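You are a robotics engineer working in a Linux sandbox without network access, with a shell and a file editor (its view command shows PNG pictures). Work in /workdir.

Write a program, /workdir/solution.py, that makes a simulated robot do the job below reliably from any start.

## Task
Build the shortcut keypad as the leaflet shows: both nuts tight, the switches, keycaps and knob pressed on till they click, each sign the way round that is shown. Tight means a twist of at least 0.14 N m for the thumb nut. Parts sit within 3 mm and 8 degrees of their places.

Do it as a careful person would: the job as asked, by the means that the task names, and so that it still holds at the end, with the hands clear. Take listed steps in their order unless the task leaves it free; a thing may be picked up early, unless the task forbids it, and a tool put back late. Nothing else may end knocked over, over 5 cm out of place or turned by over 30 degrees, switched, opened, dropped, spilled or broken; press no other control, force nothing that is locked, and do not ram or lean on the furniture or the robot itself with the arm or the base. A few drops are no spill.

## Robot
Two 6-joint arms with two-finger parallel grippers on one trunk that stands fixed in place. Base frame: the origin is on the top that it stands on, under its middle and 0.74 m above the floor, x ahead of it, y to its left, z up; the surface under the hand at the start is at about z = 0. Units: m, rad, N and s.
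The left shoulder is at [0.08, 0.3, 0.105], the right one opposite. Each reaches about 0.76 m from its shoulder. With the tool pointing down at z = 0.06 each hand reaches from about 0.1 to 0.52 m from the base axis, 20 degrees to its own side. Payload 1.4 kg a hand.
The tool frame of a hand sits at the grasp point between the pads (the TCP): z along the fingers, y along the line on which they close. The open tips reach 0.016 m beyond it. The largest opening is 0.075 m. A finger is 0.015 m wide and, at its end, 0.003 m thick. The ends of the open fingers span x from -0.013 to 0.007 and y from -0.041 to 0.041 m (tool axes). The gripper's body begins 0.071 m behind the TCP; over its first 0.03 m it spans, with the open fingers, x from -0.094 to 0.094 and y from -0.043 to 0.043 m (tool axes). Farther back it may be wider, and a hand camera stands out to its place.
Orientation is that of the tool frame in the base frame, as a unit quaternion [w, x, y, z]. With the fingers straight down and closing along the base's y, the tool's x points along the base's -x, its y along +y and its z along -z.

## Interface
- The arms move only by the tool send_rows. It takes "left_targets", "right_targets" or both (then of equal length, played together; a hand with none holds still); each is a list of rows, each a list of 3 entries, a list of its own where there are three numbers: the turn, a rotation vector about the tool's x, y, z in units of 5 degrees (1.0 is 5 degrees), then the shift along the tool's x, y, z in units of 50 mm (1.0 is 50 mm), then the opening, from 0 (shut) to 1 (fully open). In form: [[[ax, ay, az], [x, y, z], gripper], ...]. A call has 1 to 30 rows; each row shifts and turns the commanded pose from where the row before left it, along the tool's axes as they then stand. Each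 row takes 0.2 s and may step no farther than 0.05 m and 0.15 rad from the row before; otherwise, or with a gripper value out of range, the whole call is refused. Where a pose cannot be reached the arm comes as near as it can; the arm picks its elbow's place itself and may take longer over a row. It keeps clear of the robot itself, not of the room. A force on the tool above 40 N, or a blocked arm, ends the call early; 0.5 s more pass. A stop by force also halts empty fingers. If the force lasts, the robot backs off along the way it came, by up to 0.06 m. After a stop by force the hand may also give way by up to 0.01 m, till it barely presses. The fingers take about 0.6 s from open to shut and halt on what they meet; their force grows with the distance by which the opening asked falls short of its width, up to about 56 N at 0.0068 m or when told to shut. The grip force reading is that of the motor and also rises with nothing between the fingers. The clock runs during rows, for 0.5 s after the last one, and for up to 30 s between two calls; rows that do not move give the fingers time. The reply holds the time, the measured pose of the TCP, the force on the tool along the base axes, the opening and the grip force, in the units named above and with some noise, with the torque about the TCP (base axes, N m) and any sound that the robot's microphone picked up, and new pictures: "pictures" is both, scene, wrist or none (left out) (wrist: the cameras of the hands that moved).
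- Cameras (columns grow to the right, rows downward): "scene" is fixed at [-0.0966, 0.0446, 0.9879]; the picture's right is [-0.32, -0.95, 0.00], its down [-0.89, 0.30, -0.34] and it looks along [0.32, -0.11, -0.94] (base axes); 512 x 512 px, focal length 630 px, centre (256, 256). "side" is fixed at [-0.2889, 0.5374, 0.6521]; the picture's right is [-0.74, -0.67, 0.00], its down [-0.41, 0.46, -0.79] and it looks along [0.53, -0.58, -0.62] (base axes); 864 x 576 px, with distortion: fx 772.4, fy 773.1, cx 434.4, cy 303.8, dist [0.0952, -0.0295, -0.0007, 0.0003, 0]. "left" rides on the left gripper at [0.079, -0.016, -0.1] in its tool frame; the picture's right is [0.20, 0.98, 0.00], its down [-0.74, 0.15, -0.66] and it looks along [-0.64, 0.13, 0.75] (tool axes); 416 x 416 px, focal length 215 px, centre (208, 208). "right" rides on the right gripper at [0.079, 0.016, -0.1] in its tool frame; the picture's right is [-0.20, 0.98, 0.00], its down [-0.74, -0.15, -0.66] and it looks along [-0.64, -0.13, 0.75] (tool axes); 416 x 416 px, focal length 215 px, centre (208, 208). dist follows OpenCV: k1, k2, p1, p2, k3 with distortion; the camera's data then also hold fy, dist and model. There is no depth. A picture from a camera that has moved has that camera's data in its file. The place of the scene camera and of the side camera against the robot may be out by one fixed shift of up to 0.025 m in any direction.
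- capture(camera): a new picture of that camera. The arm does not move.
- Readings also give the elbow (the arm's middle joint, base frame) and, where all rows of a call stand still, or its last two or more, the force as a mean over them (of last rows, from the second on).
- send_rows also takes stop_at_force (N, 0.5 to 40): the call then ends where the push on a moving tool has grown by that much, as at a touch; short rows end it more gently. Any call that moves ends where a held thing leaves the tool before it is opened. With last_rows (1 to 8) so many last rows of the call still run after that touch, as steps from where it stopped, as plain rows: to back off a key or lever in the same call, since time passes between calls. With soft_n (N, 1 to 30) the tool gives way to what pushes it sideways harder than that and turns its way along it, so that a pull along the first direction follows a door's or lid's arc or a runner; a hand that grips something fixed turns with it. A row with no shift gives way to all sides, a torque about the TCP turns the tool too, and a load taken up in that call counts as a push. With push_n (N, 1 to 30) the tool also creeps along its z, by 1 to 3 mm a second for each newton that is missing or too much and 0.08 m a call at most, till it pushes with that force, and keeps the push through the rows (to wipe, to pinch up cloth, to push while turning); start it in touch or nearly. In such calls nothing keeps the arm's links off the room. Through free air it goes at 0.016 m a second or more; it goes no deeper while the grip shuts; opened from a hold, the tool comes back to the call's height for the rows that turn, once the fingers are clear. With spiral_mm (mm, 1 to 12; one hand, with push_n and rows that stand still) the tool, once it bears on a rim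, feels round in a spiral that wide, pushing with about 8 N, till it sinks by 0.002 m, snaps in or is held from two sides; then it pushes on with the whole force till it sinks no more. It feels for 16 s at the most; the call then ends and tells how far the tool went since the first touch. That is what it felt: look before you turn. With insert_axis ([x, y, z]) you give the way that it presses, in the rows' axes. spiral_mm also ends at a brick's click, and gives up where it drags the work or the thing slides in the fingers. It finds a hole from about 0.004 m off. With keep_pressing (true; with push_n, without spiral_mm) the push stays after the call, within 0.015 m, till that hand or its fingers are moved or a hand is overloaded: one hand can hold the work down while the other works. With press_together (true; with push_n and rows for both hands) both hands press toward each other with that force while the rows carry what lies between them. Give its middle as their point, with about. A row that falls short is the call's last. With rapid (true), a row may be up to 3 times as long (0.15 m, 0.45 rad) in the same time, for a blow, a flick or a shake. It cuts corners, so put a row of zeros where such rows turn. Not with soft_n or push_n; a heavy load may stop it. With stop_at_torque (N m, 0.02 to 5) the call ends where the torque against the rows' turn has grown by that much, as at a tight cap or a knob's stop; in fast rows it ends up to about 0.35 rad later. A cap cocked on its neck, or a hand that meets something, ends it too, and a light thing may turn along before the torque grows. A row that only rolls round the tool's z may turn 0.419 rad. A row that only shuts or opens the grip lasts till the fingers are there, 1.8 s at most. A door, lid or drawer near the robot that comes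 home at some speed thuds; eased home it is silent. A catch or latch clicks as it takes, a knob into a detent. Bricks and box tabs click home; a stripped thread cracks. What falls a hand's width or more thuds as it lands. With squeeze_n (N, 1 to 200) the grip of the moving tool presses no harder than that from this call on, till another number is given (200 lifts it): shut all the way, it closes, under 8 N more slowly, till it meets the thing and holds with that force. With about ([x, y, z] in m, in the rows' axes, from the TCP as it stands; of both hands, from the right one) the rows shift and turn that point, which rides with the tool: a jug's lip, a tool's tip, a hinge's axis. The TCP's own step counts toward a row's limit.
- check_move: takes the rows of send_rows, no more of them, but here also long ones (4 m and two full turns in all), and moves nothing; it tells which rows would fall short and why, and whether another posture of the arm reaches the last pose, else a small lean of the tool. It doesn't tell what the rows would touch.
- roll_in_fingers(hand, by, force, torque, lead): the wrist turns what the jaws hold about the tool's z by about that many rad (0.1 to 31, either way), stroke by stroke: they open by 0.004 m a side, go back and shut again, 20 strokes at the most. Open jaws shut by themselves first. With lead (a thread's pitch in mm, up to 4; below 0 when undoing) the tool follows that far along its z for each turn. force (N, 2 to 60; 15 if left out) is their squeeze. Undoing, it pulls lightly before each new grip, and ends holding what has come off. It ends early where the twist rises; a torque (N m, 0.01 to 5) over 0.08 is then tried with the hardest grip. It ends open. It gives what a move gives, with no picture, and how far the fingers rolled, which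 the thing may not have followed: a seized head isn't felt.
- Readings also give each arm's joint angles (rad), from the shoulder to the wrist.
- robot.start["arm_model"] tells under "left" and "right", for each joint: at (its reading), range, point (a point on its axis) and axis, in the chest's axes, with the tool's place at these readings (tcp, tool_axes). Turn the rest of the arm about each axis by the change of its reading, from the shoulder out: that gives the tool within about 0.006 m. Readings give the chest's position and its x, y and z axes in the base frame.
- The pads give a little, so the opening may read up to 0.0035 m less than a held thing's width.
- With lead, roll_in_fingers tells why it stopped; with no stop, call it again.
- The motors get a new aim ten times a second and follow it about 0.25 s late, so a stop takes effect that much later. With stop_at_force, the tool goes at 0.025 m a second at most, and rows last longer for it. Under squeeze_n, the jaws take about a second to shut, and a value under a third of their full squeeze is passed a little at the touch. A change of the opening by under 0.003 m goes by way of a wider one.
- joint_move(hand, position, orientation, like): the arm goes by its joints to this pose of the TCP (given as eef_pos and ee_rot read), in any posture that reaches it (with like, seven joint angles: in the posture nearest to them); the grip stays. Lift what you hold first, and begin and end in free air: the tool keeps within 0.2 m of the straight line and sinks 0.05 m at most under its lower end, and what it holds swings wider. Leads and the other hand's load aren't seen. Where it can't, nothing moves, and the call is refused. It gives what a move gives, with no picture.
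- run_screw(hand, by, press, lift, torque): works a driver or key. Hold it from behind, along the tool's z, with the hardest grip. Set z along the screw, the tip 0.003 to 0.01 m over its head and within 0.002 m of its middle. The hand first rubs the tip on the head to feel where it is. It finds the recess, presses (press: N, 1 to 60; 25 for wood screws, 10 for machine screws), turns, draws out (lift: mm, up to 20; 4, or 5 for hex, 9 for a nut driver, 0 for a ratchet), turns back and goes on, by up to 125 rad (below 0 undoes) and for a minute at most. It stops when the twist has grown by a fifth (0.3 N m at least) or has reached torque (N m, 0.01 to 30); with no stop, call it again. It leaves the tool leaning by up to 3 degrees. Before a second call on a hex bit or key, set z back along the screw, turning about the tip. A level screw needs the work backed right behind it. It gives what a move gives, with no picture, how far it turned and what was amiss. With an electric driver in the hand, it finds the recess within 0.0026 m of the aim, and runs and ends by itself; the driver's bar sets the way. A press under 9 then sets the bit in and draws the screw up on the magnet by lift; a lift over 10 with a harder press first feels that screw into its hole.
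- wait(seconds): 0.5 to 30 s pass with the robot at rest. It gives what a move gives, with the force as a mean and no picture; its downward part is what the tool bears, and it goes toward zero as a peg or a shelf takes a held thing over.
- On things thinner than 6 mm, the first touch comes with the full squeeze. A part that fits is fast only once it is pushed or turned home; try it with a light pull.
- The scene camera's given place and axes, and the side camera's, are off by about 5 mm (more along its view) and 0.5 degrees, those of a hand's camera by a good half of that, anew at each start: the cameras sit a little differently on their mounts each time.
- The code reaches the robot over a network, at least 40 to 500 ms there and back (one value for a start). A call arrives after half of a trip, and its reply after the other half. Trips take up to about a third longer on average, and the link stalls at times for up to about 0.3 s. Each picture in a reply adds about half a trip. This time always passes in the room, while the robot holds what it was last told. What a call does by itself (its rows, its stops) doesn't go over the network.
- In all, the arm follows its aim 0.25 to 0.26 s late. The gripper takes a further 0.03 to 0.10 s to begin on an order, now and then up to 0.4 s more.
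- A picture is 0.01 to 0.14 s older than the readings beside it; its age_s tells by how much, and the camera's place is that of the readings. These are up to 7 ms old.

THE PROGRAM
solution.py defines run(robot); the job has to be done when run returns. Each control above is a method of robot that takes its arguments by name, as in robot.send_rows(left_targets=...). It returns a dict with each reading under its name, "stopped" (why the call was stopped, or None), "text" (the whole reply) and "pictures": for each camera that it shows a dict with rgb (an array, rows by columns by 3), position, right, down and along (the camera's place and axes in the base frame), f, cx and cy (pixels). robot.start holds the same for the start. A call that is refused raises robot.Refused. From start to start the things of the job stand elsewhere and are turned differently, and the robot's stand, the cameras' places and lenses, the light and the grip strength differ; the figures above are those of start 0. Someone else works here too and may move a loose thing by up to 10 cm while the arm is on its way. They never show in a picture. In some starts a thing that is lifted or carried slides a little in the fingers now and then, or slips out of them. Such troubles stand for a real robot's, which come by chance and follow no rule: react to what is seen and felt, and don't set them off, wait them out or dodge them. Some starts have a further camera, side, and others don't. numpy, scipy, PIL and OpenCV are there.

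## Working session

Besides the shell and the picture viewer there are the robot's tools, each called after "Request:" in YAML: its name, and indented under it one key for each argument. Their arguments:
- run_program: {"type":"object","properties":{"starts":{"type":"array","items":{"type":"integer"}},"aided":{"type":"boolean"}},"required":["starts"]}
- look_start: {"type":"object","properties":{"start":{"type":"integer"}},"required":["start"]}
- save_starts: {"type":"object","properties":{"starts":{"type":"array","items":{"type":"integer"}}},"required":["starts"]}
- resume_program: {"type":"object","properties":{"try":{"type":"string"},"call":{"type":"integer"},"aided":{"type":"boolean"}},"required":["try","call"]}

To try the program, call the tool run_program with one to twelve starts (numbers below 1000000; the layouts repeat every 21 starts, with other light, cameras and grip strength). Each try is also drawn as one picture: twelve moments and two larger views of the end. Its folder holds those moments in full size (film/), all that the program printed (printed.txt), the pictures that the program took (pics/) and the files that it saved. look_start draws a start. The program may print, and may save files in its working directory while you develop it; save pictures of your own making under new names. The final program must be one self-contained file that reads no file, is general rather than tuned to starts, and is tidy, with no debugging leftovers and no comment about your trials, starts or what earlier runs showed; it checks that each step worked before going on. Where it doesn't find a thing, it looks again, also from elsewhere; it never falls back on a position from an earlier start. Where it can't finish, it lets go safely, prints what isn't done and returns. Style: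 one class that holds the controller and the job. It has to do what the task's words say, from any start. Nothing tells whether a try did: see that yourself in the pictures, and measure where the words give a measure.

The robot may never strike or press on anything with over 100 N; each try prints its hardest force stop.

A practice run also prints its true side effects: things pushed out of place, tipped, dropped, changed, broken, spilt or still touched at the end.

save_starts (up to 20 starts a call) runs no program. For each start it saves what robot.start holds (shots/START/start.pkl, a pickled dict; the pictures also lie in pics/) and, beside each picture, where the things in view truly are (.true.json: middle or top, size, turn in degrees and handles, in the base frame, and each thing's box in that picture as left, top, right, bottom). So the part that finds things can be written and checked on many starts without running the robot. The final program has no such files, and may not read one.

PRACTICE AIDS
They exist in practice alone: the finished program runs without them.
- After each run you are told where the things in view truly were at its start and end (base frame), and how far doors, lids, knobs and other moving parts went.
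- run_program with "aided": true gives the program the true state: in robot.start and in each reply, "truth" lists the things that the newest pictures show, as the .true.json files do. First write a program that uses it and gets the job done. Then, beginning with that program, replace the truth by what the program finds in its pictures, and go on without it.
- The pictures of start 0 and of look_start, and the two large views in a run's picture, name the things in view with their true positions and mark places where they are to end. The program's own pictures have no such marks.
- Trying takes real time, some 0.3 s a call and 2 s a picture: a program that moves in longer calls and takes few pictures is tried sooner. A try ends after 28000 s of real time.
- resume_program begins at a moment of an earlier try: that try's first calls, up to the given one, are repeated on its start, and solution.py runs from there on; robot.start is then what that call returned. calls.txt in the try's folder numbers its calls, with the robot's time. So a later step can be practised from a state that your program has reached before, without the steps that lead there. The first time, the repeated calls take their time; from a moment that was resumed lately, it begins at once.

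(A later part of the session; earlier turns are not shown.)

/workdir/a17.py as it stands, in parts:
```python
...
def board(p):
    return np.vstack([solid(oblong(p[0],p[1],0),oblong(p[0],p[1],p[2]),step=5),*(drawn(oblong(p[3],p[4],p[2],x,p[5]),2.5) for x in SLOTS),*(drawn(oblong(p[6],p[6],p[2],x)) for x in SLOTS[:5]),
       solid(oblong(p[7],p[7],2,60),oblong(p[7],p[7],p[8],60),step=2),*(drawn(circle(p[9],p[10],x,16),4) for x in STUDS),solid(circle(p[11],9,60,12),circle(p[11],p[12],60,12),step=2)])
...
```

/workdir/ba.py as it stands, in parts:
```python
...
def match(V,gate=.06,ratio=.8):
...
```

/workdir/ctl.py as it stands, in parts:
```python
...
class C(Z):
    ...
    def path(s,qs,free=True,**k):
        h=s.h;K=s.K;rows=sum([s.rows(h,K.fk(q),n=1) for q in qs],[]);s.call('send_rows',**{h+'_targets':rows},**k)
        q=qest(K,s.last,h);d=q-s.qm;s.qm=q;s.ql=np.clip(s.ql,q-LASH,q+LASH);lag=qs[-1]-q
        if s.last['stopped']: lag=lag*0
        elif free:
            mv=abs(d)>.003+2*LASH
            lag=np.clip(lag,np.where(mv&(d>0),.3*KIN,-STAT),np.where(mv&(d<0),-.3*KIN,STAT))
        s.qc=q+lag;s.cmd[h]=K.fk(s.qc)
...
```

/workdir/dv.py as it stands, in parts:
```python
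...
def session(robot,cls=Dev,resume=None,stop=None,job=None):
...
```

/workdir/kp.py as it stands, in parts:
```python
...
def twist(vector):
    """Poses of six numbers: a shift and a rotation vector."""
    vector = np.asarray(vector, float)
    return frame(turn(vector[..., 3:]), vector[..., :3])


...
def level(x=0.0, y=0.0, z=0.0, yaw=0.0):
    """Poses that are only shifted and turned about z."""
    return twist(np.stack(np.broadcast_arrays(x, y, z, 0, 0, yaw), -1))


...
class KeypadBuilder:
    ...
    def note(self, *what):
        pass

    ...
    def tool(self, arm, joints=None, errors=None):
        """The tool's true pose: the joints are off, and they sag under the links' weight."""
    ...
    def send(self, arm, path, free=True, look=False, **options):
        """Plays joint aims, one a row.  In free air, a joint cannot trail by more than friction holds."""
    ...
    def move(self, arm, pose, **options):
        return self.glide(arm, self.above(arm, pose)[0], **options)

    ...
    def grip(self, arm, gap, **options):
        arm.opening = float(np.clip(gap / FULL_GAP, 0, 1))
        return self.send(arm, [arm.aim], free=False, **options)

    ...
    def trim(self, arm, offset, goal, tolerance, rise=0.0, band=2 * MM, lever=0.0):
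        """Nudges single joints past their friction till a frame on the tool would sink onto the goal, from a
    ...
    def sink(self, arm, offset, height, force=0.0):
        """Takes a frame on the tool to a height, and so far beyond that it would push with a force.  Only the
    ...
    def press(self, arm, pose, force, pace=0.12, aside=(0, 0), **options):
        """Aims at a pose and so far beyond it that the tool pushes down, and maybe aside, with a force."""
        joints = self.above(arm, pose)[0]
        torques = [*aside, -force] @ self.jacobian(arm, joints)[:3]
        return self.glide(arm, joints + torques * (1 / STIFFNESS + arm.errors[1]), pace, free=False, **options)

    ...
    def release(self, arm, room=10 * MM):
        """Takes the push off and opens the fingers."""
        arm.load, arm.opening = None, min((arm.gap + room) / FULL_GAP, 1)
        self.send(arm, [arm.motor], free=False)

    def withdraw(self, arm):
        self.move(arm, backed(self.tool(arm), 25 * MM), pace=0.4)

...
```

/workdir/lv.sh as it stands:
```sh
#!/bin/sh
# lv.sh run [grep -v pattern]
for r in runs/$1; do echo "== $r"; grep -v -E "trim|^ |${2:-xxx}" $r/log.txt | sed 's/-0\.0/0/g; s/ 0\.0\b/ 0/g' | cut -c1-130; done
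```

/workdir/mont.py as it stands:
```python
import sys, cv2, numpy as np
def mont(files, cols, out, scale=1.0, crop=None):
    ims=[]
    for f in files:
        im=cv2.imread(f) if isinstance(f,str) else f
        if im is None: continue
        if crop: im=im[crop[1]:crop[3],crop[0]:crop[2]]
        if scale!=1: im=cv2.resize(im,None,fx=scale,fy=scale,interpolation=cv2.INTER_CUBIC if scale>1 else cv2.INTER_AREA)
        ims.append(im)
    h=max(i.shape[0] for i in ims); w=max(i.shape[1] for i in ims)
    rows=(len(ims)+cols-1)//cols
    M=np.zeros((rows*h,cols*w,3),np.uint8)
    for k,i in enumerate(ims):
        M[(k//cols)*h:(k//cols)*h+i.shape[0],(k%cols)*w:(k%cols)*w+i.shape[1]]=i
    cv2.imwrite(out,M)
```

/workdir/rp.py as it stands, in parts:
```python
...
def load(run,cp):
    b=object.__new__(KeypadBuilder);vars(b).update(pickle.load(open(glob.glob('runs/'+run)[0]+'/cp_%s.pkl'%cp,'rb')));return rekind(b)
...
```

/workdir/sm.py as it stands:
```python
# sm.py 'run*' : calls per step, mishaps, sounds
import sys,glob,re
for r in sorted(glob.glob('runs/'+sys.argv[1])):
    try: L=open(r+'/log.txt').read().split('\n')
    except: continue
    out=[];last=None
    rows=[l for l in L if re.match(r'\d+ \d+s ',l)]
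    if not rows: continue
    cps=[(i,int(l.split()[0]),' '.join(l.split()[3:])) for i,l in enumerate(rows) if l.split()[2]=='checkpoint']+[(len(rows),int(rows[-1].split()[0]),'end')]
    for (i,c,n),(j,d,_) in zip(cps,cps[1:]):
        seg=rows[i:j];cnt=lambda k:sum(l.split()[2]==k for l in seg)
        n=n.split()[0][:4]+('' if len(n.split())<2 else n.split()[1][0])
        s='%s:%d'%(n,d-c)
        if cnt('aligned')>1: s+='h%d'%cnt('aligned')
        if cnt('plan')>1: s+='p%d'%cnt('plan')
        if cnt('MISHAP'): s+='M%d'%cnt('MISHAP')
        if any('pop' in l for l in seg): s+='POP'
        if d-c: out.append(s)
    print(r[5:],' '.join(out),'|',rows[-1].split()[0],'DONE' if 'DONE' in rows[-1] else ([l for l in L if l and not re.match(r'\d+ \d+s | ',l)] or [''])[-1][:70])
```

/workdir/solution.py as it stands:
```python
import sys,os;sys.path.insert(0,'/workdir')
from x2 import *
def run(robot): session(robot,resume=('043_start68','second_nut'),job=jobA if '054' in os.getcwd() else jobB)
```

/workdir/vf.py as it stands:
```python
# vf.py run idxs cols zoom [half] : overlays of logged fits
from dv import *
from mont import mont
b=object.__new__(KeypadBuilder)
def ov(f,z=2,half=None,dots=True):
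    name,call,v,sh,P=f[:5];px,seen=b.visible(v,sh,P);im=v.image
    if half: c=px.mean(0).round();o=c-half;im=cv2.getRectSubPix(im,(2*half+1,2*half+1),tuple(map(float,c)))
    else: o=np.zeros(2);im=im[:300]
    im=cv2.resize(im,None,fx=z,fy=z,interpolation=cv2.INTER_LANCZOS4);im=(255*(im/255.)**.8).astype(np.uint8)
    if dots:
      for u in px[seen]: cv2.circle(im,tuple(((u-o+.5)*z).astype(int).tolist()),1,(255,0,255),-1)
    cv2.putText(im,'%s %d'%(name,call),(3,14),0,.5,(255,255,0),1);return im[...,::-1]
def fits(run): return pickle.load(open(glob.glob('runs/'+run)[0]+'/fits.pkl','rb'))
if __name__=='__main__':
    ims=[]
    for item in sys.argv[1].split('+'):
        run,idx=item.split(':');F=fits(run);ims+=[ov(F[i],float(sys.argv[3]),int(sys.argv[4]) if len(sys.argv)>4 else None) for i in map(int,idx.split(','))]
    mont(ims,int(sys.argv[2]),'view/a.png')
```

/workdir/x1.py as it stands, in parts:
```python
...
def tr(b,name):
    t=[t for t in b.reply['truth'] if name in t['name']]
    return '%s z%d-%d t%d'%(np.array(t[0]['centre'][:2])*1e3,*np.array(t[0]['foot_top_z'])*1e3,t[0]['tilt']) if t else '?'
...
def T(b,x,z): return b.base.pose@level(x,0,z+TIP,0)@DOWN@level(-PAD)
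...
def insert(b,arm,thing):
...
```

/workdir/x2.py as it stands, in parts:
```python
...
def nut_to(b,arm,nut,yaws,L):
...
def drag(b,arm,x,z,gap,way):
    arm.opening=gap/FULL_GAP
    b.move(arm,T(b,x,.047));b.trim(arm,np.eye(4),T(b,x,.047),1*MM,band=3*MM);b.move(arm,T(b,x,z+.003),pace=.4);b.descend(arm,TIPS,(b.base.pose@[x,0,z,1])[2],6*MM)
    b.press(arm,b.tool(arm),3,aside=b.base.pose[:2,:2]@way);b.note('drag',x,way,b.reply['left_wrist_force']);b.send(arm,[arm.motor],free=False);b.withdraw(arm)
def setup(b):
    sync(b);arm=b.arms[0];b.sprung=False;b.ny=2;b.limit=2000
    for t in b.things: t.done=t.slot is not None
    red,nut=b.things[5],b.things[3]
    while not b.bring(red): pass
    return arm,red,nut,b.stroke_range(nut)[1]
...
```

Request:
resume_program:
  try: "043_start68"
  call: 398
  aided: true

```text
start 68: the program ran to its end; ended at 682 s after 22 calls; force stops 0; side effects: kp switch red is still touched; picture: runs/054_start68/film.png
truly, at the start (base frame, m): keypad base middle [0.226, 0.323, 0.019], turned -85.0 degrees; circuit board middle [0.166, 0.101, 0.009], turned -148.0 degrees; switch plate middle [0.44, 0.339, 0.012], turned -89.0 degrees; thumb nut middle [0.312, 0.394, 0.007], turned -63.0 degrees; thumb nut middle [0.329, 0.445, 0.007], turned 32.0 degrees; red key switch middle [0.363, 0.407, 0.008], turned 175.0 degrees; blue key switch middle [0.269, 0.542, 0.008], turned 44.0 degrees; yellow key switch middle [0.028, 0.488, 0.008], turned 165.0 degrees; green key switch middle [0.416, 0.571, 0.008], turned -122.0 degrees; brown key switch middle [0.143, 0.243, 0.008], turned 34.0 degrees; teal keycap middle [0.381, 0.151, 0.006], turned -118.0 degrees; orange keycap middle [0.413, 0.023, 0.006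], turned 80.0 degrees; purple keycap middle [0.302, 0.027, 0.006], turned -105.0 degrees; pink keycap middle [0.11, 0.376, 0.006], turned 3.0 degrees; cream keycap middle [0.435, 0.146, 0.006], turned -101.0 degrees; knurled knob middle [0.336, 0.145, 0.009], turned -81.0 degrees
truly, at the end (base frame, m): keypad base middle [0.227, 0.323, 0.019], turned -83.0 degrees; circuit board middle [0.234, 0.324, 0.027], turned -83.0 degrees; switch plate middle [0.234, 0.324, 0.023], turned -83.0 degrees; thumb nut middle [0.207, 0.17, 0.01], turned -169.0 degrees; thumb nut middle [0.222, 0.418, 0.032], turned 2.0 degrees; red key switch middle [0.367, 0.406, 0.011], turned 177.0 degrees; blue key switch middle [0.269, 0.542, 0.008], turned 44.0 degrees; yellow key switch middle [0.028, 0.488, 0.008], turned 165.0 degrees; green key switch middle [0.416, 0.571, 0.008], turned -122.0 degrees; brown key switch middle [0.143, 0.243, 0.008], turned 34.0 degrees; teal keycap middle [0.381, 0.151, 0.006], turned -118.0 degrees; orange keycap middle [0.413, 0.023, 0.006], turned 80.0 degrees; purple keycap middle [0.302, 0.027, 0.006], turned -105.0 degrees; pink keycap middle [0.11, 0.376, 0.006], turned 3.0 degrees; cream keycap middle [0.435, 0.146, 0.006], turned -101.0 degrees; knurled knob middle [0.336, 0.145, 0.009], turned -81.0 degrees
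EXC IndexError('list index out of range')
cpu 3
```

```bash
cd /workdir; grep -E "PROBE|NUT|after|drag|eased|left|Error|File" runs/054*/log.txt | cut -c1-200
```

```text
221 656s plan red switch left True 3.9 0.00 2 [224.4 382.4]
  File "/workdir/dv.py", line 59, in session
  File "/workdir/x2.py", line 35, in jobA
  File "/workdir/x2.py", line 32, in setup
  File "/workdir/kp.py", line 1490, in bring
  File "/workdir/kp.py", line 1198, in pick
  File "/workdir/dv.py", line 44, in note
IndexError: list index out of range
```

```bash
cd /workdir; sed -i "s/b.ny=2;b.limit=2000/b.ny=2;b.limit=2000;b.cur='red switch'/" x2.py; sed -i "s/'054'/'055'/" solution.py
```

```text
(no output)
```

Request:
resume_program:
  try: "043_start68"
  call: 398
  aided: true

```text
start 68: the program ran to its end; ended at 1039 s after 254 calls; force stops 0; side effects: none; picture: runs/055_start68/film.png
truly, at the start (base frame, m): keypad base middle [0.226, 0.323, 0.019], turned -85.0 degrees; circuit board middle [0.166, 0.101, 0.009], turned -148.0 degrees; switch plate middle [0.44, 0.339, 0.012], turned -89.0 degrees; thumb nut middle [0.312, 0.394, 0.007], turned -63.0 degrees; thumb nut middle [0.329, 0.445, 0.007], turned 32.0 degrees; red key switch middle [0.363, 0.407, 0.008], turned 175.0 degrees; blue key switch middle [0.269, 0.542, 0.008], turned 44.0 degrees; yellow key switch middle [0.028, 0.488, 0.008], turned 165.0 degrees; green key switch middle [0.416, 0.571, 0.008], turned -122.0 degrees; brown key switch middle [0.143, 0.243, 0.008], turned 34.0 degrees; teal keycap middle [0.381, 0.151, 0.006], turned -118.0 degrees; orange keycap middle [0.413, 0.023, 0.006], turned 80.0 degrees; purple keycap middle [0.302, 0.027, 0.006], turned -105.0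 degrees; pink keycap middle [0.11, 0.376, 0.006], turned 3.0 degrees; cream keycap middle [0.435, 0.146, 0.006], turned -101.0 degrees; knurled knob middle [0.336, 0.145, 0.009], turned -81.0 degrees
truly, at the end (base frame, m): keypad base middle [0.227, 0.323, 0.019], turned -83.0 degrees; circuit board middle [0.234, 0.325, 0.027], turned -83.0 degrees; switch plate middle [0.234, 0.325, 0.023], turned -83.0 degrees; thumb nut middle [0.207, 0.17, 0.01], turned -169.0 degrees; thumb nut middle [0.222, 0.419, 0.032], turned -3.0 degrees; red key switch middle [0.229, 0.391, 0.033], turned 121.0 degrees; blue key switch middle [0.269, 0.542, 0.008], turned 44.0 degrees; yellow key switch middle [0.028, 0.488, 0.008], turned 165.0 degrees; green key switch middle [0.416, 0.571, 0.008], turned -122.0 degrees; brown key switch middle [0.143, 0.243, 0.008], turned 34.0 degrees; teal keycap middle [0.381, 0.151, 0.006], turned -118.0 degrees; purple keycap middle [0.302, 0.027, 0.006], turned -105.0 degrees; pink keycap middle [0.11, 0.376, 0.006], turned 3.0 degrees; cream keycap middle [0.435, 0.146, 0.006], turned -101.0 degrees; knurled knob middle [0.336, 0.145, 0.009], turned -81.0 degrees; amplifier chassis middle [0.31, -0.42, 0.054], turned -90.0 degrees
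cpu 8
```

```bash
cd /workdir; grep -E "PROBE|NUT|after|drag|eased|left|Error|File" runs/055*/log.txt | cut -c1-200
```

```text
221 656s plan red switch left True 3.9 0.00 2 [224.4 382.4]
252 700s eased [0.6 -0.2 -0.4 0.4 0.4 -0.1] ['snap'] | z20-35 t1
254 703s left ['snap', 'pop'] | z20-35 t0
255 703s window left 35 8.0
270 720s PROBE red switch 12.0['snap'] 4:7.3 2:5.0 0:1.0 -2:-3.5 -3.5:-4.9 -5:-5.6 -6.5:-4.8 -8:-1.3 ['pop'] [227. 384.] z21-37 t1
279 732s PROBE red switch 11.9['snap'] 4:5.8 2:1.6 0:0.5 -2:-4.6 -3.5:-5.2 -5:-5.1 -6.5:-7.1 -8:-0.2 ['pop'] [227. 384.] z24-39 t1
282 737s after ['pop'] [227. 384.] z21-37 t0
289 750s NUT 10.0 -0.22 []
301 768s PROBE red switch 10.4['snap'] 4:4.7 2:2.8 0:0.4 -2:-3.5 -3.5:-4.1 -5:-4.1 -6.5:-1.3 ['pop'] [227. 384.] z21-37 t1
304 773s after ['pop'] [227. 384.] z21-37 t0
311 786s NUT 21.0 -0.09 []
328 809s PROBE red switch 13.0['snap'] 4:6.5 2:2.4 0:0.0 -2:0.0 -3.5:-4.2 -5:-3.4 -6.5:-4.0 -8:-0.4 ['pop'] [226. 384.] z20-36 t1
331 814s after ['pop', 'snap'] [226. 384.] z20-35 t0
337 826s NUT 28.0 -0.08 []
349 845s PROBE red switch 10.4[] 4:5.0 2:1.8 0:-0.1 -2:-0.9 ['pop'] [226. 384.] z20-35 t0
352 849s after ['pop', 'snap'] [226. 384.] z20-35 t0
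358 862s NUT 90.0 -0.07 []
370 882s PROBE red switch 11.2[] 4:6.4 2:5.3 0:0.8 -2:-0.4 -3.5:-2.5 -5:-3.5 -6.5:-2.3 ['pop'] [226. 385.] z22-38 t1
380 894s PROBE red switch 12.7['snap'] 4:6.2 2:3.6 0:0.0 -2:-1.9 -3.5:-2.4 -5:-5.1 -6.5:-6.2 -8:-6.7 -10:0.8 ['pop'] [231. 391.] z29-46 t3
383 900s after ['pop'] [231. 390.] z25-41 t0
389 914s NUT 21.0 0.15 []
408 939s PROBE red switch 11.4[] 4:4.4 2:3.0 0:1.4 -2:0.1 -3.5:-0.8 -5:-0.6 -6.5:-0.5 -8:-0.2 -10:-0.4 [234. 404.] z36-57 t18
411 944s after [] [227. 396.] z25-41 t0
419 959s NUT 1.0 0.32 []
433 979s PROBE red switch 12.3[] 4:4.6 2:2.3 0:0.6 -2:-0.2 -3.5:-0.7 -5:-0.2 -6.5:-0.8 -8:-1.3 -10:-0.9 [231. 402.] z32-49 t3
443 992s PROBE red switch 12.7[] 4:5.3 2:4.4 0:1.6 -2:-0.4 -3.5:-1.1 -5:-0.4 -6.5:-0.6 -8:-0.9 -10:-0.7 [231. 402.] z33-50 t3
446 997s after [] [226. 394.] z25-41 t0
455 1013s NUT -5.0 0.01 []
470 1034s PROBE red switch 12.0[] 4:5.6 2:4.4 0:3.1 -2:0.7 -3.5:0.1 -5:-0.7 -6.5:0.4 -8:-0.2 -10:-0.5 [233. 392.] z27-54 t62
473 1039s after [] [229. 391.] z25-41 t90
```

```bash
cd /workdir; cat >> x2.py <<'E'
def tiptest(b,arm,sw):
    arm.opening=0;b.sounds=[]
    b.move(arm,T(b,sw.x,.047),look=True);b.trim(arm,np.eye(4),T(b,sw.x,.047),1*MM,band=3*MM);b.move(arm,T(b,sw.x,.039),pace=.4)
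    out=[]
    for f in (9,4,1):
        b.press(arm,T(b,sw.x,.0355),f);out+=['%.1f'%b.reply['left_wrist_force'][2],b.sounds];b.sounds=[]
    b.move(arm,T(b,sw.x,.05),pace=.2);b.send(arm,[arm.aim]*5,look=True);b.note('TIP',*out,b.sounds,tr(b,sw.name.split()[0]))
    return 'pop' not in str(out)+str(b.sounds)
def unlatch(b,arm,sw):
    arm.opening=.33;b.sounds=[]
    b.move(arm,T(b,sw.x,.045));b.trim(arm,np.eye(4),T(b,sw.x,.045),1*MM,band=3*MM);b.move(arm,T(b,sw.x,.0285),pace=.4);b.grip(arm,0,squeeze_n=40)
    P=b.tool(arm);c=level(PAD,0,TIP+.006)
    for a in (1,2,3,5,7):
        b.press(arm,P@c@twist([0,0,0,a*DEG,0,0])@inv(c),-1)
        if b.sounds: break
    b.note('LEVER',a,b.sounds,b.reply['left_wrist_force'],b.reply['left_ft_torque'],tr(b,sw.name.split()[0]))
    if 'pop' not in b.sounds:
        for f in (-4,-5,-6,-7,-8,-9):
            b.press(arm,P,f)
            if b.sounds: break
        b.note('PULL',f,b.sounds,tr(b,sw.name.split()[0]))
        b.trim(arm,np.eye(4),P,.4*MM,.008,.006);b.sink(arm,np.eye(4),P[2,3]+.002)
    b.release(arm);b.withdraw(arm);b.note('after',b.sounds,tr(b,sw.name.split()[0]));b.sounds=[]
def jobC(b):
    arm,red,nut,yaws=setup(b);tiptest(b,arm,red)
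    for L in (6,11,16,21,30):
        nut_to(b,arm,nut,yaws,L)
        if tiptest(b,arm,red): break
    unlatch(b,arm,red);nut_to(b,arm,nut,yaws,0)
    if tiptest(b,arm,red): unlatch(b,arm,red)
    for way in ((0,3),(0,-3),(3,0),(-3,0)):
        nut_to(b,arm,nut,yaws,90);drag(b,arm,-.012,.025,.026,way);nut_to(b,arm,nut,yaws,0)
        if tiptest(b,arm,red): unlatch(b,arm,red)
E
cat > solution.py <<'E'
import sys,os;sys.path.insert(0,'/workdir')
from x2 import *
def run(robot): session(robot,resume=('043_start68','second_nut'),job=jobC)
E
python -c "import x2"
```

```text
(no output)
```

Request:
resume_program:
  try: "043_start68"
  call: 398
  aided: true

```text
start 68: the program ran to its end; ended at 952 s after 186 calls; force stops 0; side effects: none; picture: runs/056_start68/film.png
truly, at the start (base frame, m): keypad base middle [0.226, 0.323, 0.019], turned -85.0 degrees; circuit board middle [0.166, 0.101, 0.009], turned -148.0 degrees; switch plate middle [0.44, 0.339, 0.012], turned -89.0 degrees; thumb nut middle [0.312, 0.394, 0.007], turned -63.0 degrees; thumb nut middle [0.329, 0.445, 0.007], turned 32.0 degrees; red key switch middle [0.363, 0.407, 0.008], turned 175.0 degrees; blue key switch middle [0.269, 0.542, 0.008], turned 44.0 degrees; yellow key switch middle [0.028, 0.488, 0.008], turned 165.0 degrees; green key switch middle [0.416, 0.571, 0.008], turned -122.0 degrees; brown key switch middle [0.143, 0.243, 0.008], turned 34.0 degrees; teal keycap middle [0.381, 0.151, 0.006], turned -118.0 degrees; orange keycap middle [0.413, 0.023, 0.006], turned 80.0 degrees; purple keycap middle [0.302, 0.027, 0.006], turned -105.0 degrees; pink keycap middle [0.11, 0.376, 0.006], turned 3.0 degrees; cream keycap middle [0.435, 0.146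, 0.006], turned -101.0 degrees; knurled knob middle [0.336, 0.145, 0.009], turned -81.0 degrees
truly, at the end (base frame, m): keypad base middle [0.226, 0.323, 0.019], turned -83.0 degrees; circuit board middle [0.234, 0.325, 0.027], turned -83.0 degrees; switch plate middle [0.233, 0.324, 0.023], turned -83.0 degrees; thumb nut middle [0.207, 0.17, 0.01], turned -169.0 degrees; thumb nut middle [0.222, 0.419, 0.032], turned 93.0 degrees; red key switch middle [0.228, 0.385, 0.033], turned 95.0 degrees; blue key switch middle [0.269, 0.542, 0.008], turned 44.0 degrees; yellow key switch middle [0.028, 0.488, 0.008], turned 165.0 degrees; green key switch middle [0.416, 0.571, 0.008], turned -122.0 degrees; brown key switch middle [0.143, 0.243, 0.008], turned 34.0 degrees; teal keycap middle [0.381, 0.151, 0.006], turned -118.0 degrees; purple keycap middle [0.302, 0.027, 0.006], turned -105.0 degrees; pink keycap middle [0.11, 0.376, 0.006], turned 3.0 degrees; cream keycap middle [0.435, 0.146, 0.006], turned -101.0 degrees; knurled knob middle [0.336, 0.145, 0.009], turned -81.0 degrees; amplifier chassis middle [0.31, -0.42, 0.054], turned -90.0 degrees
EXC Refused('row 1 steps farther than a row can; nothing moved')
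cpu 8
```

```bash
cd /workdir; grep -E "TIP|LEVER|PULL|NUT|after|drag|eased|left|Error|File" runs/056*/log.txt | cut -c1-200
```

```text
221 656s plan red switch left True 3.9 0.00 2 [224.4 382.4]
253 701s eased [0.8 -0.9 -0.8 -0.2 0.6 -0.3] ['snap'] | z20-35 t0
255 703s left ['snap', 'pop'] | z20-35 t0
256 703s window left 35 8.0
264 714s TIP 9.2 ['snap'] 4.3 [] 0.6 ['pop'] [] [227. 384.] z20-35 t0
271 727s NUT 6.0 -0.27 []
279 742s TIP 9.0 ['snap'] 5.8 [] 1.9 [] ['pop'] [227. 384.] z20-35 t0
286 755s NUT 11.0 -0.17 ['pop']
293 769s TIP 7.9 ['snap'] 2.7 [] -0.2 ['pop'] [] [227. 384.] z21-37 t0
299 780s NUT 14.0 -0.16 []
307 795s TIP 7.2 ['snap'] 5.3 [] 1.8 [] ['pop'] [227. 384.] z20-35 t0
313 807s NUT 19.0 -0.15 ['pop']
321 822s TIP 10.9 ['snap'] 6.1 [] -0.4 ['pop'] [] [226. 384.] z20-35 t0
327 834s NUT 29.0 -0.14 []
335 848s TIP 8.1 ['snap'] 5.5 [] 3.4 [] [] [226. 384.] z20-35 t0
344 860s LEVER 7 [] [-1.8, -0.4, -1.8] [0.02, -0.19, 0.02] [226. 384.] z20-35 t1
345 863s PULL -4 ['pop'] [227. 384.] z24-40 t2
356 875s after ['pop'] [225. 384.] z20-40 t23
364 890s NUT 0.00 0.33 []
372 904s TIP 8.1 [] 2.7 [] -0.4 [] [] [226. 384.] z21-37 t0
380 914s LEVER 7 [] [-1.2, -0.3, 1.7] [-0.02, -0.04, 0.04] [227. 384.] z20-37 t8
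386 922s PULL -9 [] [232. 394.] z30-46 t3
396 932s after [] [228. 385.] z25-41 t0
403 947s NUT 91.0 0.00 []
  File "/workdir/dv.py", line 59, in session
  File "/workdir/x2.py", line 73, in jobC
    nut_to(b,arm,nut,yaws,90);drag(b,arm,-.012,.025,.026,way);nut_to(b,arm,nut,yaws,0)
  File "/workdir/x2.py", line 26, in drag
    b.move(arm,T(b,x,.047));b.trim(arm,np.eye(4),T(b,x,.047),1*MM,band=3*MM);b.move(arm,T(b,x,z+.003),pace=.4);b.descend(arm,TIPS,(b.base.pose@[x,0,z,1])[2],6*MM)
  File "/workdir/kp.py", line 496, in trim
  File "/workdir/kp.py", line 407, in send
  File "/workdir/dv.py", line 13, in f
```

```bash
cd /workdir; cat > q7.py <<'E'
import pickle,sys,re,numpy as np
for s in sys.argv[1:]:
    L=pickle.load(open('runs/%s/log.pkl'%s,'rb'));rows=[l for l in open('runs/%s/log.txt'%s) if re.match(r'\d+ \d+s (window|draw|checkpoint|press_on|NUT|TIP|left|stroke.*True)',l)]
    c0=220 if s[:3]!='053' else 0
    ev={int(l.split()[0])-c0:l.split()[2][:4] for l in rows};last={};out=[];on=False;stop=False
    for i,(n,k,r) in enumerate(L):
        T={t['name']:t for t in r.get('truth') or []}
        for nm in('keypad base','circuit board','switch plate'):
            t=T.get(nm)
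            if t and (nm=='keypad base' or .022<t['centre'][2]<.028 and t['tilt']<1):
                v=np.round(np.array(t['centre'][:2])*1e3).astype(int);key=nm.split()[1][:2].upper()
                if key not in last: out.append('%s%s@%d'%(key,v,t['yaw']))
                elif (v!=last[key]).any(): out.append('%d%s%s'%(i,key,''.join('%s%+d'%(a,d) for a,d in zip('xy',v-last[key]) if d)))
                last[key]=v
        if r.get('heard'): out.append(r['heard'][:1])
        if i in ev: out.append('<%s>'%ev[i][:3])
    print(s,' '.join(out)[:1300],'\n')
E
python q7.py 052_start68 051_start68 056_start68 053_start77 053_start78 053_start79 053_start81 053_start88
```

```text
052_start68 BA[227 323]@-83 BO[234 324]@-83 PL[234 324]@-83 <win> <pre> <pre> 43PLx-1 <win> 57PLx+1 <str> <dra> <che> <lef> s <pre> <pre> <che> <lef> s <pre> <pre> <che> s <lef> p s <pre> 

051_start68 BA[227 323]@-83 BO[234 324]@-83 PL[234 324]@-83 <lef> s p <lef> <win> <NUT> s <win> <dra> <dra> <lef> s 

056_start68 BA[227 323]@-83 BO[234 324]@-83 PL[234 324]@-83 s p <lef> <win> s p <TIP> <NUT> s p <TIP> <NUT> s p <TIP> <NUT> s p <TIP> 91BAx-1 91PLx-1 <NUT> s p <TIP> <NUT> s <TIP> p <NUT> <TIP> 156BAx+1 180BAx-1 180BOy+1 <NUT> 

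053_start77 BA[248   5]@-102 <che> <lef> <pre> BO[255   4]@-103 <pre> <che> PL[255   3]@-102 <lef> <pre> <pre> <che> <lef> <win> 217PLy+1 233BOy+1 234BAy+1 <str> <dra> <che> <lef> <win> 313BAy-1 313BOy-1 333PLx-1 <str> 349PLx+1y-1 <dra> <che> s p <che> s p <che> s p <che> s p <che> s p <che> s <pre> p s <pre> p s <pre> p s <pre> p s <pre> p <win> <win> 622PLy+1 s <pre> s <pre> s <pre> s <pre> s <pre> <win> <str> <dra> <win> <str> <dra> <che> s <che> s <che> s <che> s <che> 

053_start78 BA[226 -76]@-91 <che> BO[233 -76]@-91 <lef> <pre> <pre> 110BOx-1 <che> PL[233 -77]@-91 <lef> <pre> <pre> <che> <lef> <win> 220PLx-1 231PLx+1 <str> <dra> <che> 337PLx-1 <lef> <win> 353BAx-1 389BOx-1 <str> 418BAx-1 418PLx-1 <dra> <che> s p <che> s p <che> s p <che> s p <che> s p <che> s <pre> p s <pre> s <pre> p s <pre> p p s <pre> <win> p <win> 755PLy+1 s <pre> s <pre> s <pre> s <pre> s <pre> <win> <str> 809BAx+1 <dra> <win> 828BOx+1 828PLx+1 <str> <dra> <win> <win> <pre> <pre> <pre> <pre> <pre> <win> <str> <dra> <win> <str> <dra> <che> 

053_start79 BA[248   0]@-90 <che> BO[255   0]@-90 <lef> <pre> <pre> 207BOx-1 <che> 235BOx+1 PL[255   0]@-90 <lef> 246BOx-1 <pre> 248BOx+1 <pre> 259PLx-1 <che> 299BOx-1 <lef> <win> <str> <dra> <che> <lef> <win> 446BAx-1 <str> <dra> <che> s p <che> s p <che> s p <che> <lef> s <pre> p <che> s p <che> s <pre> s <pre> p s <pre> p s <pre> p s <pre> <win> p <win> <pre> s <pre> s <pre> s <pre> s <pre> <win> <str> <dra> <win> <str> <dra> <win> <win> <pre> <pre> <pre> <pre> <pre> <win> <str> <dra> <win> 

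053_start81 BA[260   5]@-87 <che> BO[267   6]@-87 <lef> <pre> 105BOx-1 <pre> <che> PL[266   5]@-87 <lef> <pre> <pre> <che> 203PLy+1 <lef> <win> 222BAy+1 238BAx-1 <str> <dra> <che> <lef> <win> 389BOx-1 389PLx-1 413BAx-1 417BAy-1 433BOx-1 433PLx-1 <str> 437BOx+1 437PLx+1y-1 <dra> <che> s p <che> s p <che> s p <che> s p <che> s p <che> s <pre> p s <pre> p s <pre> s <pre> p s <pre> p <win> p 761BOx-1 761PLx-1y+1 <win> s <pre> s <pre> 813BOx+1 813PLx+1 s <pre> s <pre> s <pre> <win> <str> <dra> <win> 876PLx-1 <str> <dra> <win> 904BOx-1 <win> <pre> <pre> <pre> <pre> <pre> <win> 993BAx-1 <str> 

053_start88 BA[ 197 -121]@-1 <che> BO[ 197 -114]@-1 <lef> <pre> 79BOx-1 80BOx+1 86BOx-1 87BOx+1 <pre> <che> PL[ 197 -114]@179 <lef> <pre> 136PLy-1 <pre> <che> 174PLy+1 <lef> <win> 189BOx-1 <str> 247BAy+1 247BOx+1y+1 247PLy+1 <dra> <che> <lef> <win> <str> 359PLx+1 <dra> <che> s p <che> <lef> s <pre> p <che> s p <che> s p <che> s p <che> s <pre> p s <pre> p s <pre> p s <pre> s p <pre> <win> <win> p 654PLx-1 s <pre> s <pre> s <pre> s <pre> s <pre> <win> <str> <dra> <win> <str> <dra> <win> <win> <pre> <pre> <pre> <pre> <pre> <win> <str> <dra> <win> <str> <dra> <che> s p <che> 
```

```bash
cd /workdir
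for s in 84 95 79; do ./lv.sh "053_start$s" 'keypad|confirm|bear|descend|off|press_on' | cut -c1-110 | sed -n '2,34p'; echo; done
```

```text
30 79s checkpoint board
32 79s plan board right True 1.5 1.00 2 [210.8 -10.9]
35 116s studs [1.3 -0.9 -0.2 -1.9 1.7 1.2] 0.09 #1
35 116s studs [0.4 -0.1 0 0 0 0] #2
46 130s before 0.41 [0.9 -0.1 -1.2 -1.6 -0.4 -0.2] #4
47 132s gap 11.1 [-1.0 0.4 0] | z10-28 t0
50 136s load 0.45 [-2.0 -0.6 -1.8 -0.3 0.8 -0.4] #5 | z48-71 t1
55 141s aligned [-0.9 1.1 6.0 1.4 0.6 0.1] | z39-65 t2
56 143s sunk [0.1 0.4 0.4 0.5 -0.6 0.2] | z37-55 t0
58 145s load 0.45 [0.3 0.1 -0.7 0.8 -0.4 0.2] #6 | z39-59 t1
64 152s aligned [-1.4 0.7 5.7 1.1 0.5 0] | z39-64 t2
65 153s sunk [-0.7 0.4 0.7 0.3 -0.6 -0.1] | z37-55 t0
67 156s load 0.46 [0.1 0.1 -0.9 0.8 -0.1 0.1] #7 | z38-58 t1
78 167s aligned [-0.9 0.7 5.4 1.1 0.4 0] | z39-64 t2
79 169s sunk [0.8 0 0.9 0.4 -0.7 -0.1] | z37-57 t0
81 171s load 0.44 [0.1 0 -0.3 0.3 -0.2 0] #8 | z38-57 t1
85 176s aligned [-2.0 1.0 8.7 1.5 1.1 0.1] | z41-69 t3
86 178s sunk [-0.2 0.3 1.1 0.3 -0.5 0.1] | z37-58 t1
88 180s load 0.45 [0.0 0 -0.2 0.2 0.2 0.1] #9 | z40-59 t0
98 191s aligned [-1.7 1.5 8.4 1.6 1.1 0.3] | z41-69 t3
99 193s sunk [-0.4 1.0 2.1 0.7 0 0.3] | z37-59 t1
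101 195s load 0.44 [0 0 -0.3 0.3 -0.2 0] #10 | z42-62 t1
105 199s aligned [-1.6 0.9 7.4 1.4 1.0 0.2] | z40-67 t3
106 201s sunk [-1.1 0.7 2.2 0.7 0.1 0.2] | z37-59 t1
108 204s load 0.44 [0.0 0.1 -0.5 0.3 0.1 0.1] #11 | z41-61 t1
113 209s aligned [-1.6 1.0 7.0 1.4 0.8 0.4] | z40-66 t2
114 211s sunk [-0.8 -0.5 1.8 0.8 -0.1 0.6] | z37-59 t1
116 213s load 0.43 [0 0 -0.1 0.1 0 0] #12 | z40-59 t0
119 216s aligned [-1.9 1.3 8.0 1.6 1.0 0.1] | z40-68 t3
120 218s sunk [-0.6 0.9 1.2 0.6 -0.5 0.2] | z37-58 t1
122 220s load 0.44 [-0.1 0.1 -0.1 0 0 0.1] #13 | z41-62 t1
131 230s aligned [-1.3 1.0 8.0 1.2 0.9 0.1] | z41-68 t2
132 232s sunk [0.1 0.1 1.7 0.4 -0.2 0.1] | z37-58 t1

30 77s checkpoint board
32 77s plan board right True 0.96 0.00 2 [242.8 -75.9]
37 112s short ['row 12 (row 12: joint 6 at its end (1 is at the shoulder); short by 0.014 m and 0.017 rad)']
38 114s studs [0.2 -0.5 0 -0.7 -0.3 -0.1] 0.74 #1
38 114s studs [0.7 -0.4 0 0 0 0] #2
46 124s before 0.46 [0.7 -0.8 -0.5 0.9 0.1 0] #4
47 126s gap 11.1 [-0.9 -0.3 0.1] | z10-28 t0
50 130s load 0.46 [0 -0.1 -0.3 -1.2 0.2 0] #5 | z52-73 t2
55 135s aligned [-0.3 1.5 6.9 2.0 0.2 -0.1] | z43-64 t2
56 137s sunk [0.1 0.3 -1.5 0.3 -0.3 0] | z37-55 t0
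58 139s load 0.45 [0.3 -0.1 1.9 1.4 -1.4 -0.2] #6 | z41-61 t1
62 143s aligned [-0.5 2.2 7.4 2.2 0.4 0.2] | z41-65 t3
63 145s sunk [0.3 1.2 -1.0 0.5 -0.1 0] | z37-56 t2
65 147s load 0.46 [0.0 -0.1 0.8 -1.1 -0.8 0] #7 | z42-62 t1
68 151s aligned [-0.6 2.4 8.8 2.0 0.5 0.2] | z45-65 t2
70 154s sunk [-1.0 0.5 -1.4 -1.3 -0.3 0.2] | z36-56 t1
72 156s load 0.46 [0.3 0 2.0 0.2 -1.9 0.1] #8 | z43-62 t1
83 167s aligned [-0.6 1.4 7.5 1.8 0.5 0] | z41-65 t2
84 169s sunk [-0.4 -0.3 -1.5 -0.3 -0.1 -0.1] | z37-55 t0
86 171s load 0.46 [0.0 -0.1 1.1 0.1 -0.9 -0.1] #9 | z42-61 t1
88 173s aligned [-0.6 2.6 9.0 1.8 0.5 0] | z45-66 t2
89 175s sunk [-0.7 -0.6 -1.2 -0.7 0 0] | z37-55 t1
91 177s load 0.46 [0.1 -0.1 0.8 0.1 -0.7 -0.1] #10 | z41-62 t1
96 182s aligned [-0.8 2.0 9.1 1.7 0.8 0.2] | z45-65 t2
97 184s sunk [0.1 -0.4 -1.8 -0.9 0 0.3] | z32-56 t2
99 187s load 0.46 [-0.1 0 -0.8 0 0.7 0] #11 | z39-63 t2
106 194s aligned [-0.7 2.6 9.5 1.9 0.5 -0.1] | z45-66 t2
108 197s sunk [-0.5 0.3 -1.4 -0.8 -0.2 -0.1] | z37-55 t1
110 199s load 0.47 [0.1 0 0.9 0.1 -0.8 0] #12 | z42-62 t1
114 203s aligned [-0.5 1.8 8.1 1.6 0.7 -0.1] | z45-64 t2
115 205s sunk [0.5 -0.1 -1.0 -0.2 0 -0.3] | z37-55 t0
117 207s load 0.46 [0.0 -0.1 0.5 0.1 -0.5 -0.1] #13 | z40-61 t1
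120 210s aligned [-0.6 2.1 7.7 1.8 0.6 0] | z44-64 t2

30 72s checkpoint board
55 72s plan board left False 10.9 5.2 25 [380.0 340.0]
66 125s short ["row 1 (row 1: the arm would meet the robot's body; short by 0.004 m and 0.017 rad)"]
73 132s before 0.32 [0.1 3.6 -1.0 -0.6 0 0.5] #1
74 133s gap 10.7 [1.5 -1.0 0.3] | z0-18 t0
83 145s plan board left True 2.0 1.00 2 [251.1 -3.8]
86 152s studs [0.8 -0.3 -0.5 -0.9 1.2 0.6] 03 #3
86 152s studs [0.1 -0.1 0 0 0 0] #4
95 163s before 0.46 [-0.6 -0.1 -0.5 -0.8 0.2 0.2] #6
96 165s gap 11.0 [-1.2 0.1 1.2] | z0-18 t0
99 170s load 0.46 [-0.6 -0.2 -0.8 0.2 0.3 -0.1] #7 | z57-77 t1
104 174s aligned [0.6 0.5 6.8 1.3 -1.1 -0.3] | z42-63 t2
105 176s sunk [-0.4 -0.2 1.5 0.6 0.1 -0.5] | z36-60 t2
107 178s load 0.48 [0.0 0 -0.2 0.2 -0.1 -0.1] #8 | z40-64 t2
116 186s aligned [1.2 0.4 7.1 1.8 -2.3 -0.1] | z41-64 t2
119 192s sunk [0.1 -0.8 -0.7 0.9 -0.9 -0.2] | z37-56 t1
121 194s load 0.47 [0 0 -0.4 0.2 -0.2 0] #9 | z47-68 t1
125 197s aligned [1.3 1.1 9.2 1.0 -1.5 -0.2] | z45-65 t2
127 201s sunk [2.9 1.3 1.0 -0.2 0.1 -0.2] | z37-59 t1
129 203s load 0.46 [0.0 0 -0.2 0.3 -0.2 -0.1] #10 | z47-68 t1
135 208s aligned [0.5 0.5 6.2 0.5 -1.1 -0.3] | z42-62 t1
137 212s sunk [-0.5 -0.5 0.6 -0.2 -0.4 -0.2] | z37-57 t1
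139 214s load 0.47 [0.1 0.1 -0.3 0.3 -0.2 0.1] #11 | z43-64 t1
145 219s aligned [0.7 0.3 6.2 0.6 -1.2 -0.1] | z42-62 t1
147 223s sunk [0.2 -0.1 0.2 0.1 -0.6 -0.1] | z37-56 t1
149 225s load 0.47 [0 0 -0.3 0.3 -0.3 0] #12 | z44-65 t1
155 230s aligned [0.9 0.9 7.7 1.0 -1.9 -0.3] | z43-64 t2
157 234s sunk [0.3 0.1 0 0.6 -1.0 -0.5] | z37-56 t1
159 235s load 0.48 [0.0 0 -0.1 0.2 -0.3 -0.1] #13 | z48-69 t1
162 238s aligned [1.4 0.8 7.9 0.8 -1.5 -0.4] | z44-63 t2
163 240s sunk [0.1 0 1.0 0.2 -0.4 -0.4] | z36-58 t1
165 242s load 0.48 [0.0 0 -0.2 0.2 0 0] #14 | z44-67 t1
173 250s aligned [1.5 0.8 9.9 0.6 -1.0 -0.4] | z45-67 t1
```

```bash
cd /workdir; for r in runs/053*; do echo "== $r"; sed -n '/checkpoint board/,/checkpoint first/p' $r/log.txt | awk '/plan /{print $3,$4,$5,$6} /studs/{if(NF>10)print "  ",$0} /sunk/{s=$0;n++} /eased/{print "  n="n, s; print "      ",$0;n=0}' | sed 's/-0\.0/0/g; s/ [0-9]*s / /' | cut -c1-90 | head -14; done; python vf.py '053_start84:1,2,5,6+053_start95:1,2,5,6' 4 1.1
```

```text
== runs/053_start76
plan board right True
   36 studs [0 -0.3 -0.4 0.0 0.6 0.1] -2.1 #1
  n=1 53 sunk [-0.3 0.2 -10.3 0.6 1.2 0.2] | z25-48 t2
       57 eased [0.1 0.5 -0.2 0.5 0.1 0.2] [] | z18-37 t1
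plan plate right True
   87 studs [0.0 0.2 0 -0.4 0 0.0] -2.2 #9
  n=1 107 sunk [-0.7 -0.1 -7.9 -0.1 1.2 0.3] | z22-39 t4
       110 eased [0.4 0.1 0.3 0.0 0.1 0.1] [] | z20-26 t2
== runs/053_start77
plan board right True
   35 studs [0.2 -0.3 0.0 -0.5 0.3 0.2] -3.3 #1
  n=1 54 sunk [-0.2 -1.0 -6.5 -0.7 -0.9 0.2] | z29-56 t3
       58 eased [-0.5 -0.9 4.3 -0.2 0.0 0.1] [] | z17-57 t6
plan plate right True
   93 studs [0.5 -0.1 0.3 -0.6 0 0.0] -2.3 #9
  n=1 114 sunk [0.5 -0.4 -8.9 0.5 1.2 0.1] | z26-35 t1
       117 eased [0 -0.7 -1.3 0.3 0.6 0.0] [] | z21-25 t1
== runs/053_start78
plan board left True
   36 studs [0.7 -1.4 -0.6 -0.5 0.3 0.1] 0.20 #1
  n=3 83 sunk [-1.9 -0.1 -4.7 0.3 1.0 -0.2] | z31-52 t1
       87 eased [-1.1 0.5 0.6 0.1 0.1 0.0] [] | z18-37 t1
plan plate right True
   115 studs [-0.1 0.1 -0.5 0.1 0.1 0.0] -0.27 #11
  n=1 136 sunk [-1.2 0.2 -6.9 0.8 1.2 0.1] | z27-37 t2
       139 eased [-1.6 -0.1 -0.4 0.4 0.6 0.0] [] | z21-25 t0
== runs/053_start79
plan board left False
plan board left True
   86 studs [0.8 -0.3 -0.5 -0.9 1.2 0.6] 03 #3
  n=8 175 sunk [-0.6 -0.8 -5.3 -0.7 1.1 -0.4] | z27-56 t3
       179 eased [-2.0 -1.8 5.6 0.0 -0.1 -0.3] [] | z17-56 t6
plan plate right True
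   212 studs [-0.3 0.1 -0.2 0.1 0.0 0] 0.93 #18
  n=1 232 sunk [-1.0 0.2 -5.3 -0.4 1.0 0.1] | z31-37 t1
       235 eased [-1.0 -0.4 0 -0.2 0.2 0.0] [] | z21-25 t1
== runs/053_start80
plan board right True
   35 studs [0.3 -0.4 -0.2 -0.7 0.5 0.3] -6.1 #1
  n=2 65 sunk [-0.8 -1.1 -6.7 -0.6 -0.5 -0.2] | z28-56 t3
       69 eased [-0.7 -1.4 4.6 -0.2 0.1 -0.1] [] | z17-57 t6
plan plate right True
   108 studs [0.3 0.2 0.3 0 -0.1 0] -5.7 #10
plan plate left True
   148 studs [-0.2 -0.2 0.3 -0.5 0.2 0.0] -9.4 #15
plan plate right True
   185 studs [0.0 -0.4 0.1 -0.7 0 0] -5.8 #20
plan plate right True
   218 studs [0.2 -0.2 0.1 -0.5 -0.1 0] -6.2 #25
plan plate right True
   250 studs [0.1 -0.3 0.1 -0.8 0 -0.1] -6.0 #30
== runs/053_start81
plan board right True
   35 studs [0.1 -0.3 -0.2 -0.6 0.1 0.1] -6.3 #1
  n=4 87 sunk [1.2 -2.3 -10.1 -1.4 -1.3 0.1] | z25-47 t1
       91 eased [0.1 -1.6 0.5 -0.2 -0.4 0] [] | z18-37 t1
plan plate right True
   121 studs [0.2 0 -0.3 -0.2 -0.1 0] -5.4 #12
  n=1 146 sunk [0.3 0.3 -8.2 0.4 0.5 0.1] | z29-34 t1
       149 eased [0.1 0.4 -0.6 0.0 0.1 0.1] [] | z21-25 t0
== runs/053_start82
== runs/053_start83
plan board right True
   35 studs [0.4 -0.4 0.1 -0.6 0.8 0.5] -0.31 #1
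  n=6 99 sunk [-0.9 -1.0 -4.6 -0.3 -0.6 0.0] | z31-56 t2
       103 eased [-0.1 -2.2 4.8 0.0 -0.3 0.1] [] | z17-57 t6
plan board right True
   140 studs [-0.4 0.8 0 0.3 -0.3 0.1] 14.6 #15
  n=1 166 sunk [1.1 -1.4 -9.7 -1.5 -1.4 0.1] | z43-66 t3
       170 eased [-1.6 2.2 3.2 0.1 -0.1 0] [] | z37-56 t1
plan board right True
   198 studs [-0.6 0.6 -1.5 1.2 0.1 -0.4] -0.14 #23
plan board right True
   226 studs [0.4 -0.3 -0.2 -0.2 1.0 0.6] -0.24 #28
  n=6 298 sunk [0 0.0 -6.8 -0.8 -0.8 -0.3] | z30-50 t1
       302 eased [0.1 -0.6 2.0 0.2 0.1 -0.1] [] | z17-41 t2
== runs/053_start84
plan board right True
   35 studs [1.3 -0.9 -0.2 -1.9 1.7 1.2] 0.09 #1
plan board right True
   156 studs [0.8 -0.6 0.3 -1.8 1.8 0.9] 0.95 #17
plan board right True
   266 studs [0.7 -0.4 0.6 -1.8 1.4 0.7] 1.5 #33
plan board right True
   376 studs [0.7 -0.2 -0.5 -1.2 0.6 0.4] 0.33 #49
plan board right True
   509 studs [0.7 -0.2 -0.5 -1.3 0.4 0.4] 0.28 #65
  n=46 566 sunk [-0.3 -1.4 -7.0 -0.6 -1.0 0.2] | z29-56 t2
       570 eased [-0.3 -2.8 4.6 0.1 0.1 0.2] [] | z17-56 t6
== runs/053_start85
plan board right True
   35 studs [0.1 -0.1 -0.6 -0.1 -0.1 0.0] -1.5 #1
  n=1 60 sunk [-0.3 0.3 -6.0 0.3 0.5 -0.1] | z28-51 t1
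       64 eased [-0.6 0.5 -0.3 0.2 0.1 0.0] [] | z18-37 t2
plan plate right True
   89 studs [-0.2 0.0 0 0.1 0.1 0] -1.4 #9
  n=1 107 sunk [-1.0 -0.3 -4.9 -0.1 1.0 -0.1] | z31-38 t1
       110 eased [-0.4 -0.5 -0.1 0.1 -0.1 -0.1] [] | z21-25 t0
== runs/053_start88
plan board right True
   35 studs [0.1 -0.3 -0.2 -0.3 0.1 0.0] -0.72 #1
  n=1 65 sunk [-1.1 -0.8 -4.7 -0.7 0.5 0.1] | z31-52 t2
       69 eased [-1.3 -0.4 0.2 0.1 0.0 0] [] | z17-37 t2
plan plate right True
   94 studs [-0.2 -0.1 -0.1 0.1 0.1 0.0] -0.51 #9
  n=1 116 sunk [-0.1 -0.8 -7.0 -2.1 0.7 0.1] | z27-37 t2
       119 eased [1.2 -1.0 -0.2 -0.2 -0.4 0.0] [] | z21-25 t0
== runs/053_start95
plan board right True
   38 studs [0.2 -0.5 0 -0.7 -0.3 -0.1] 0.74 #1
```

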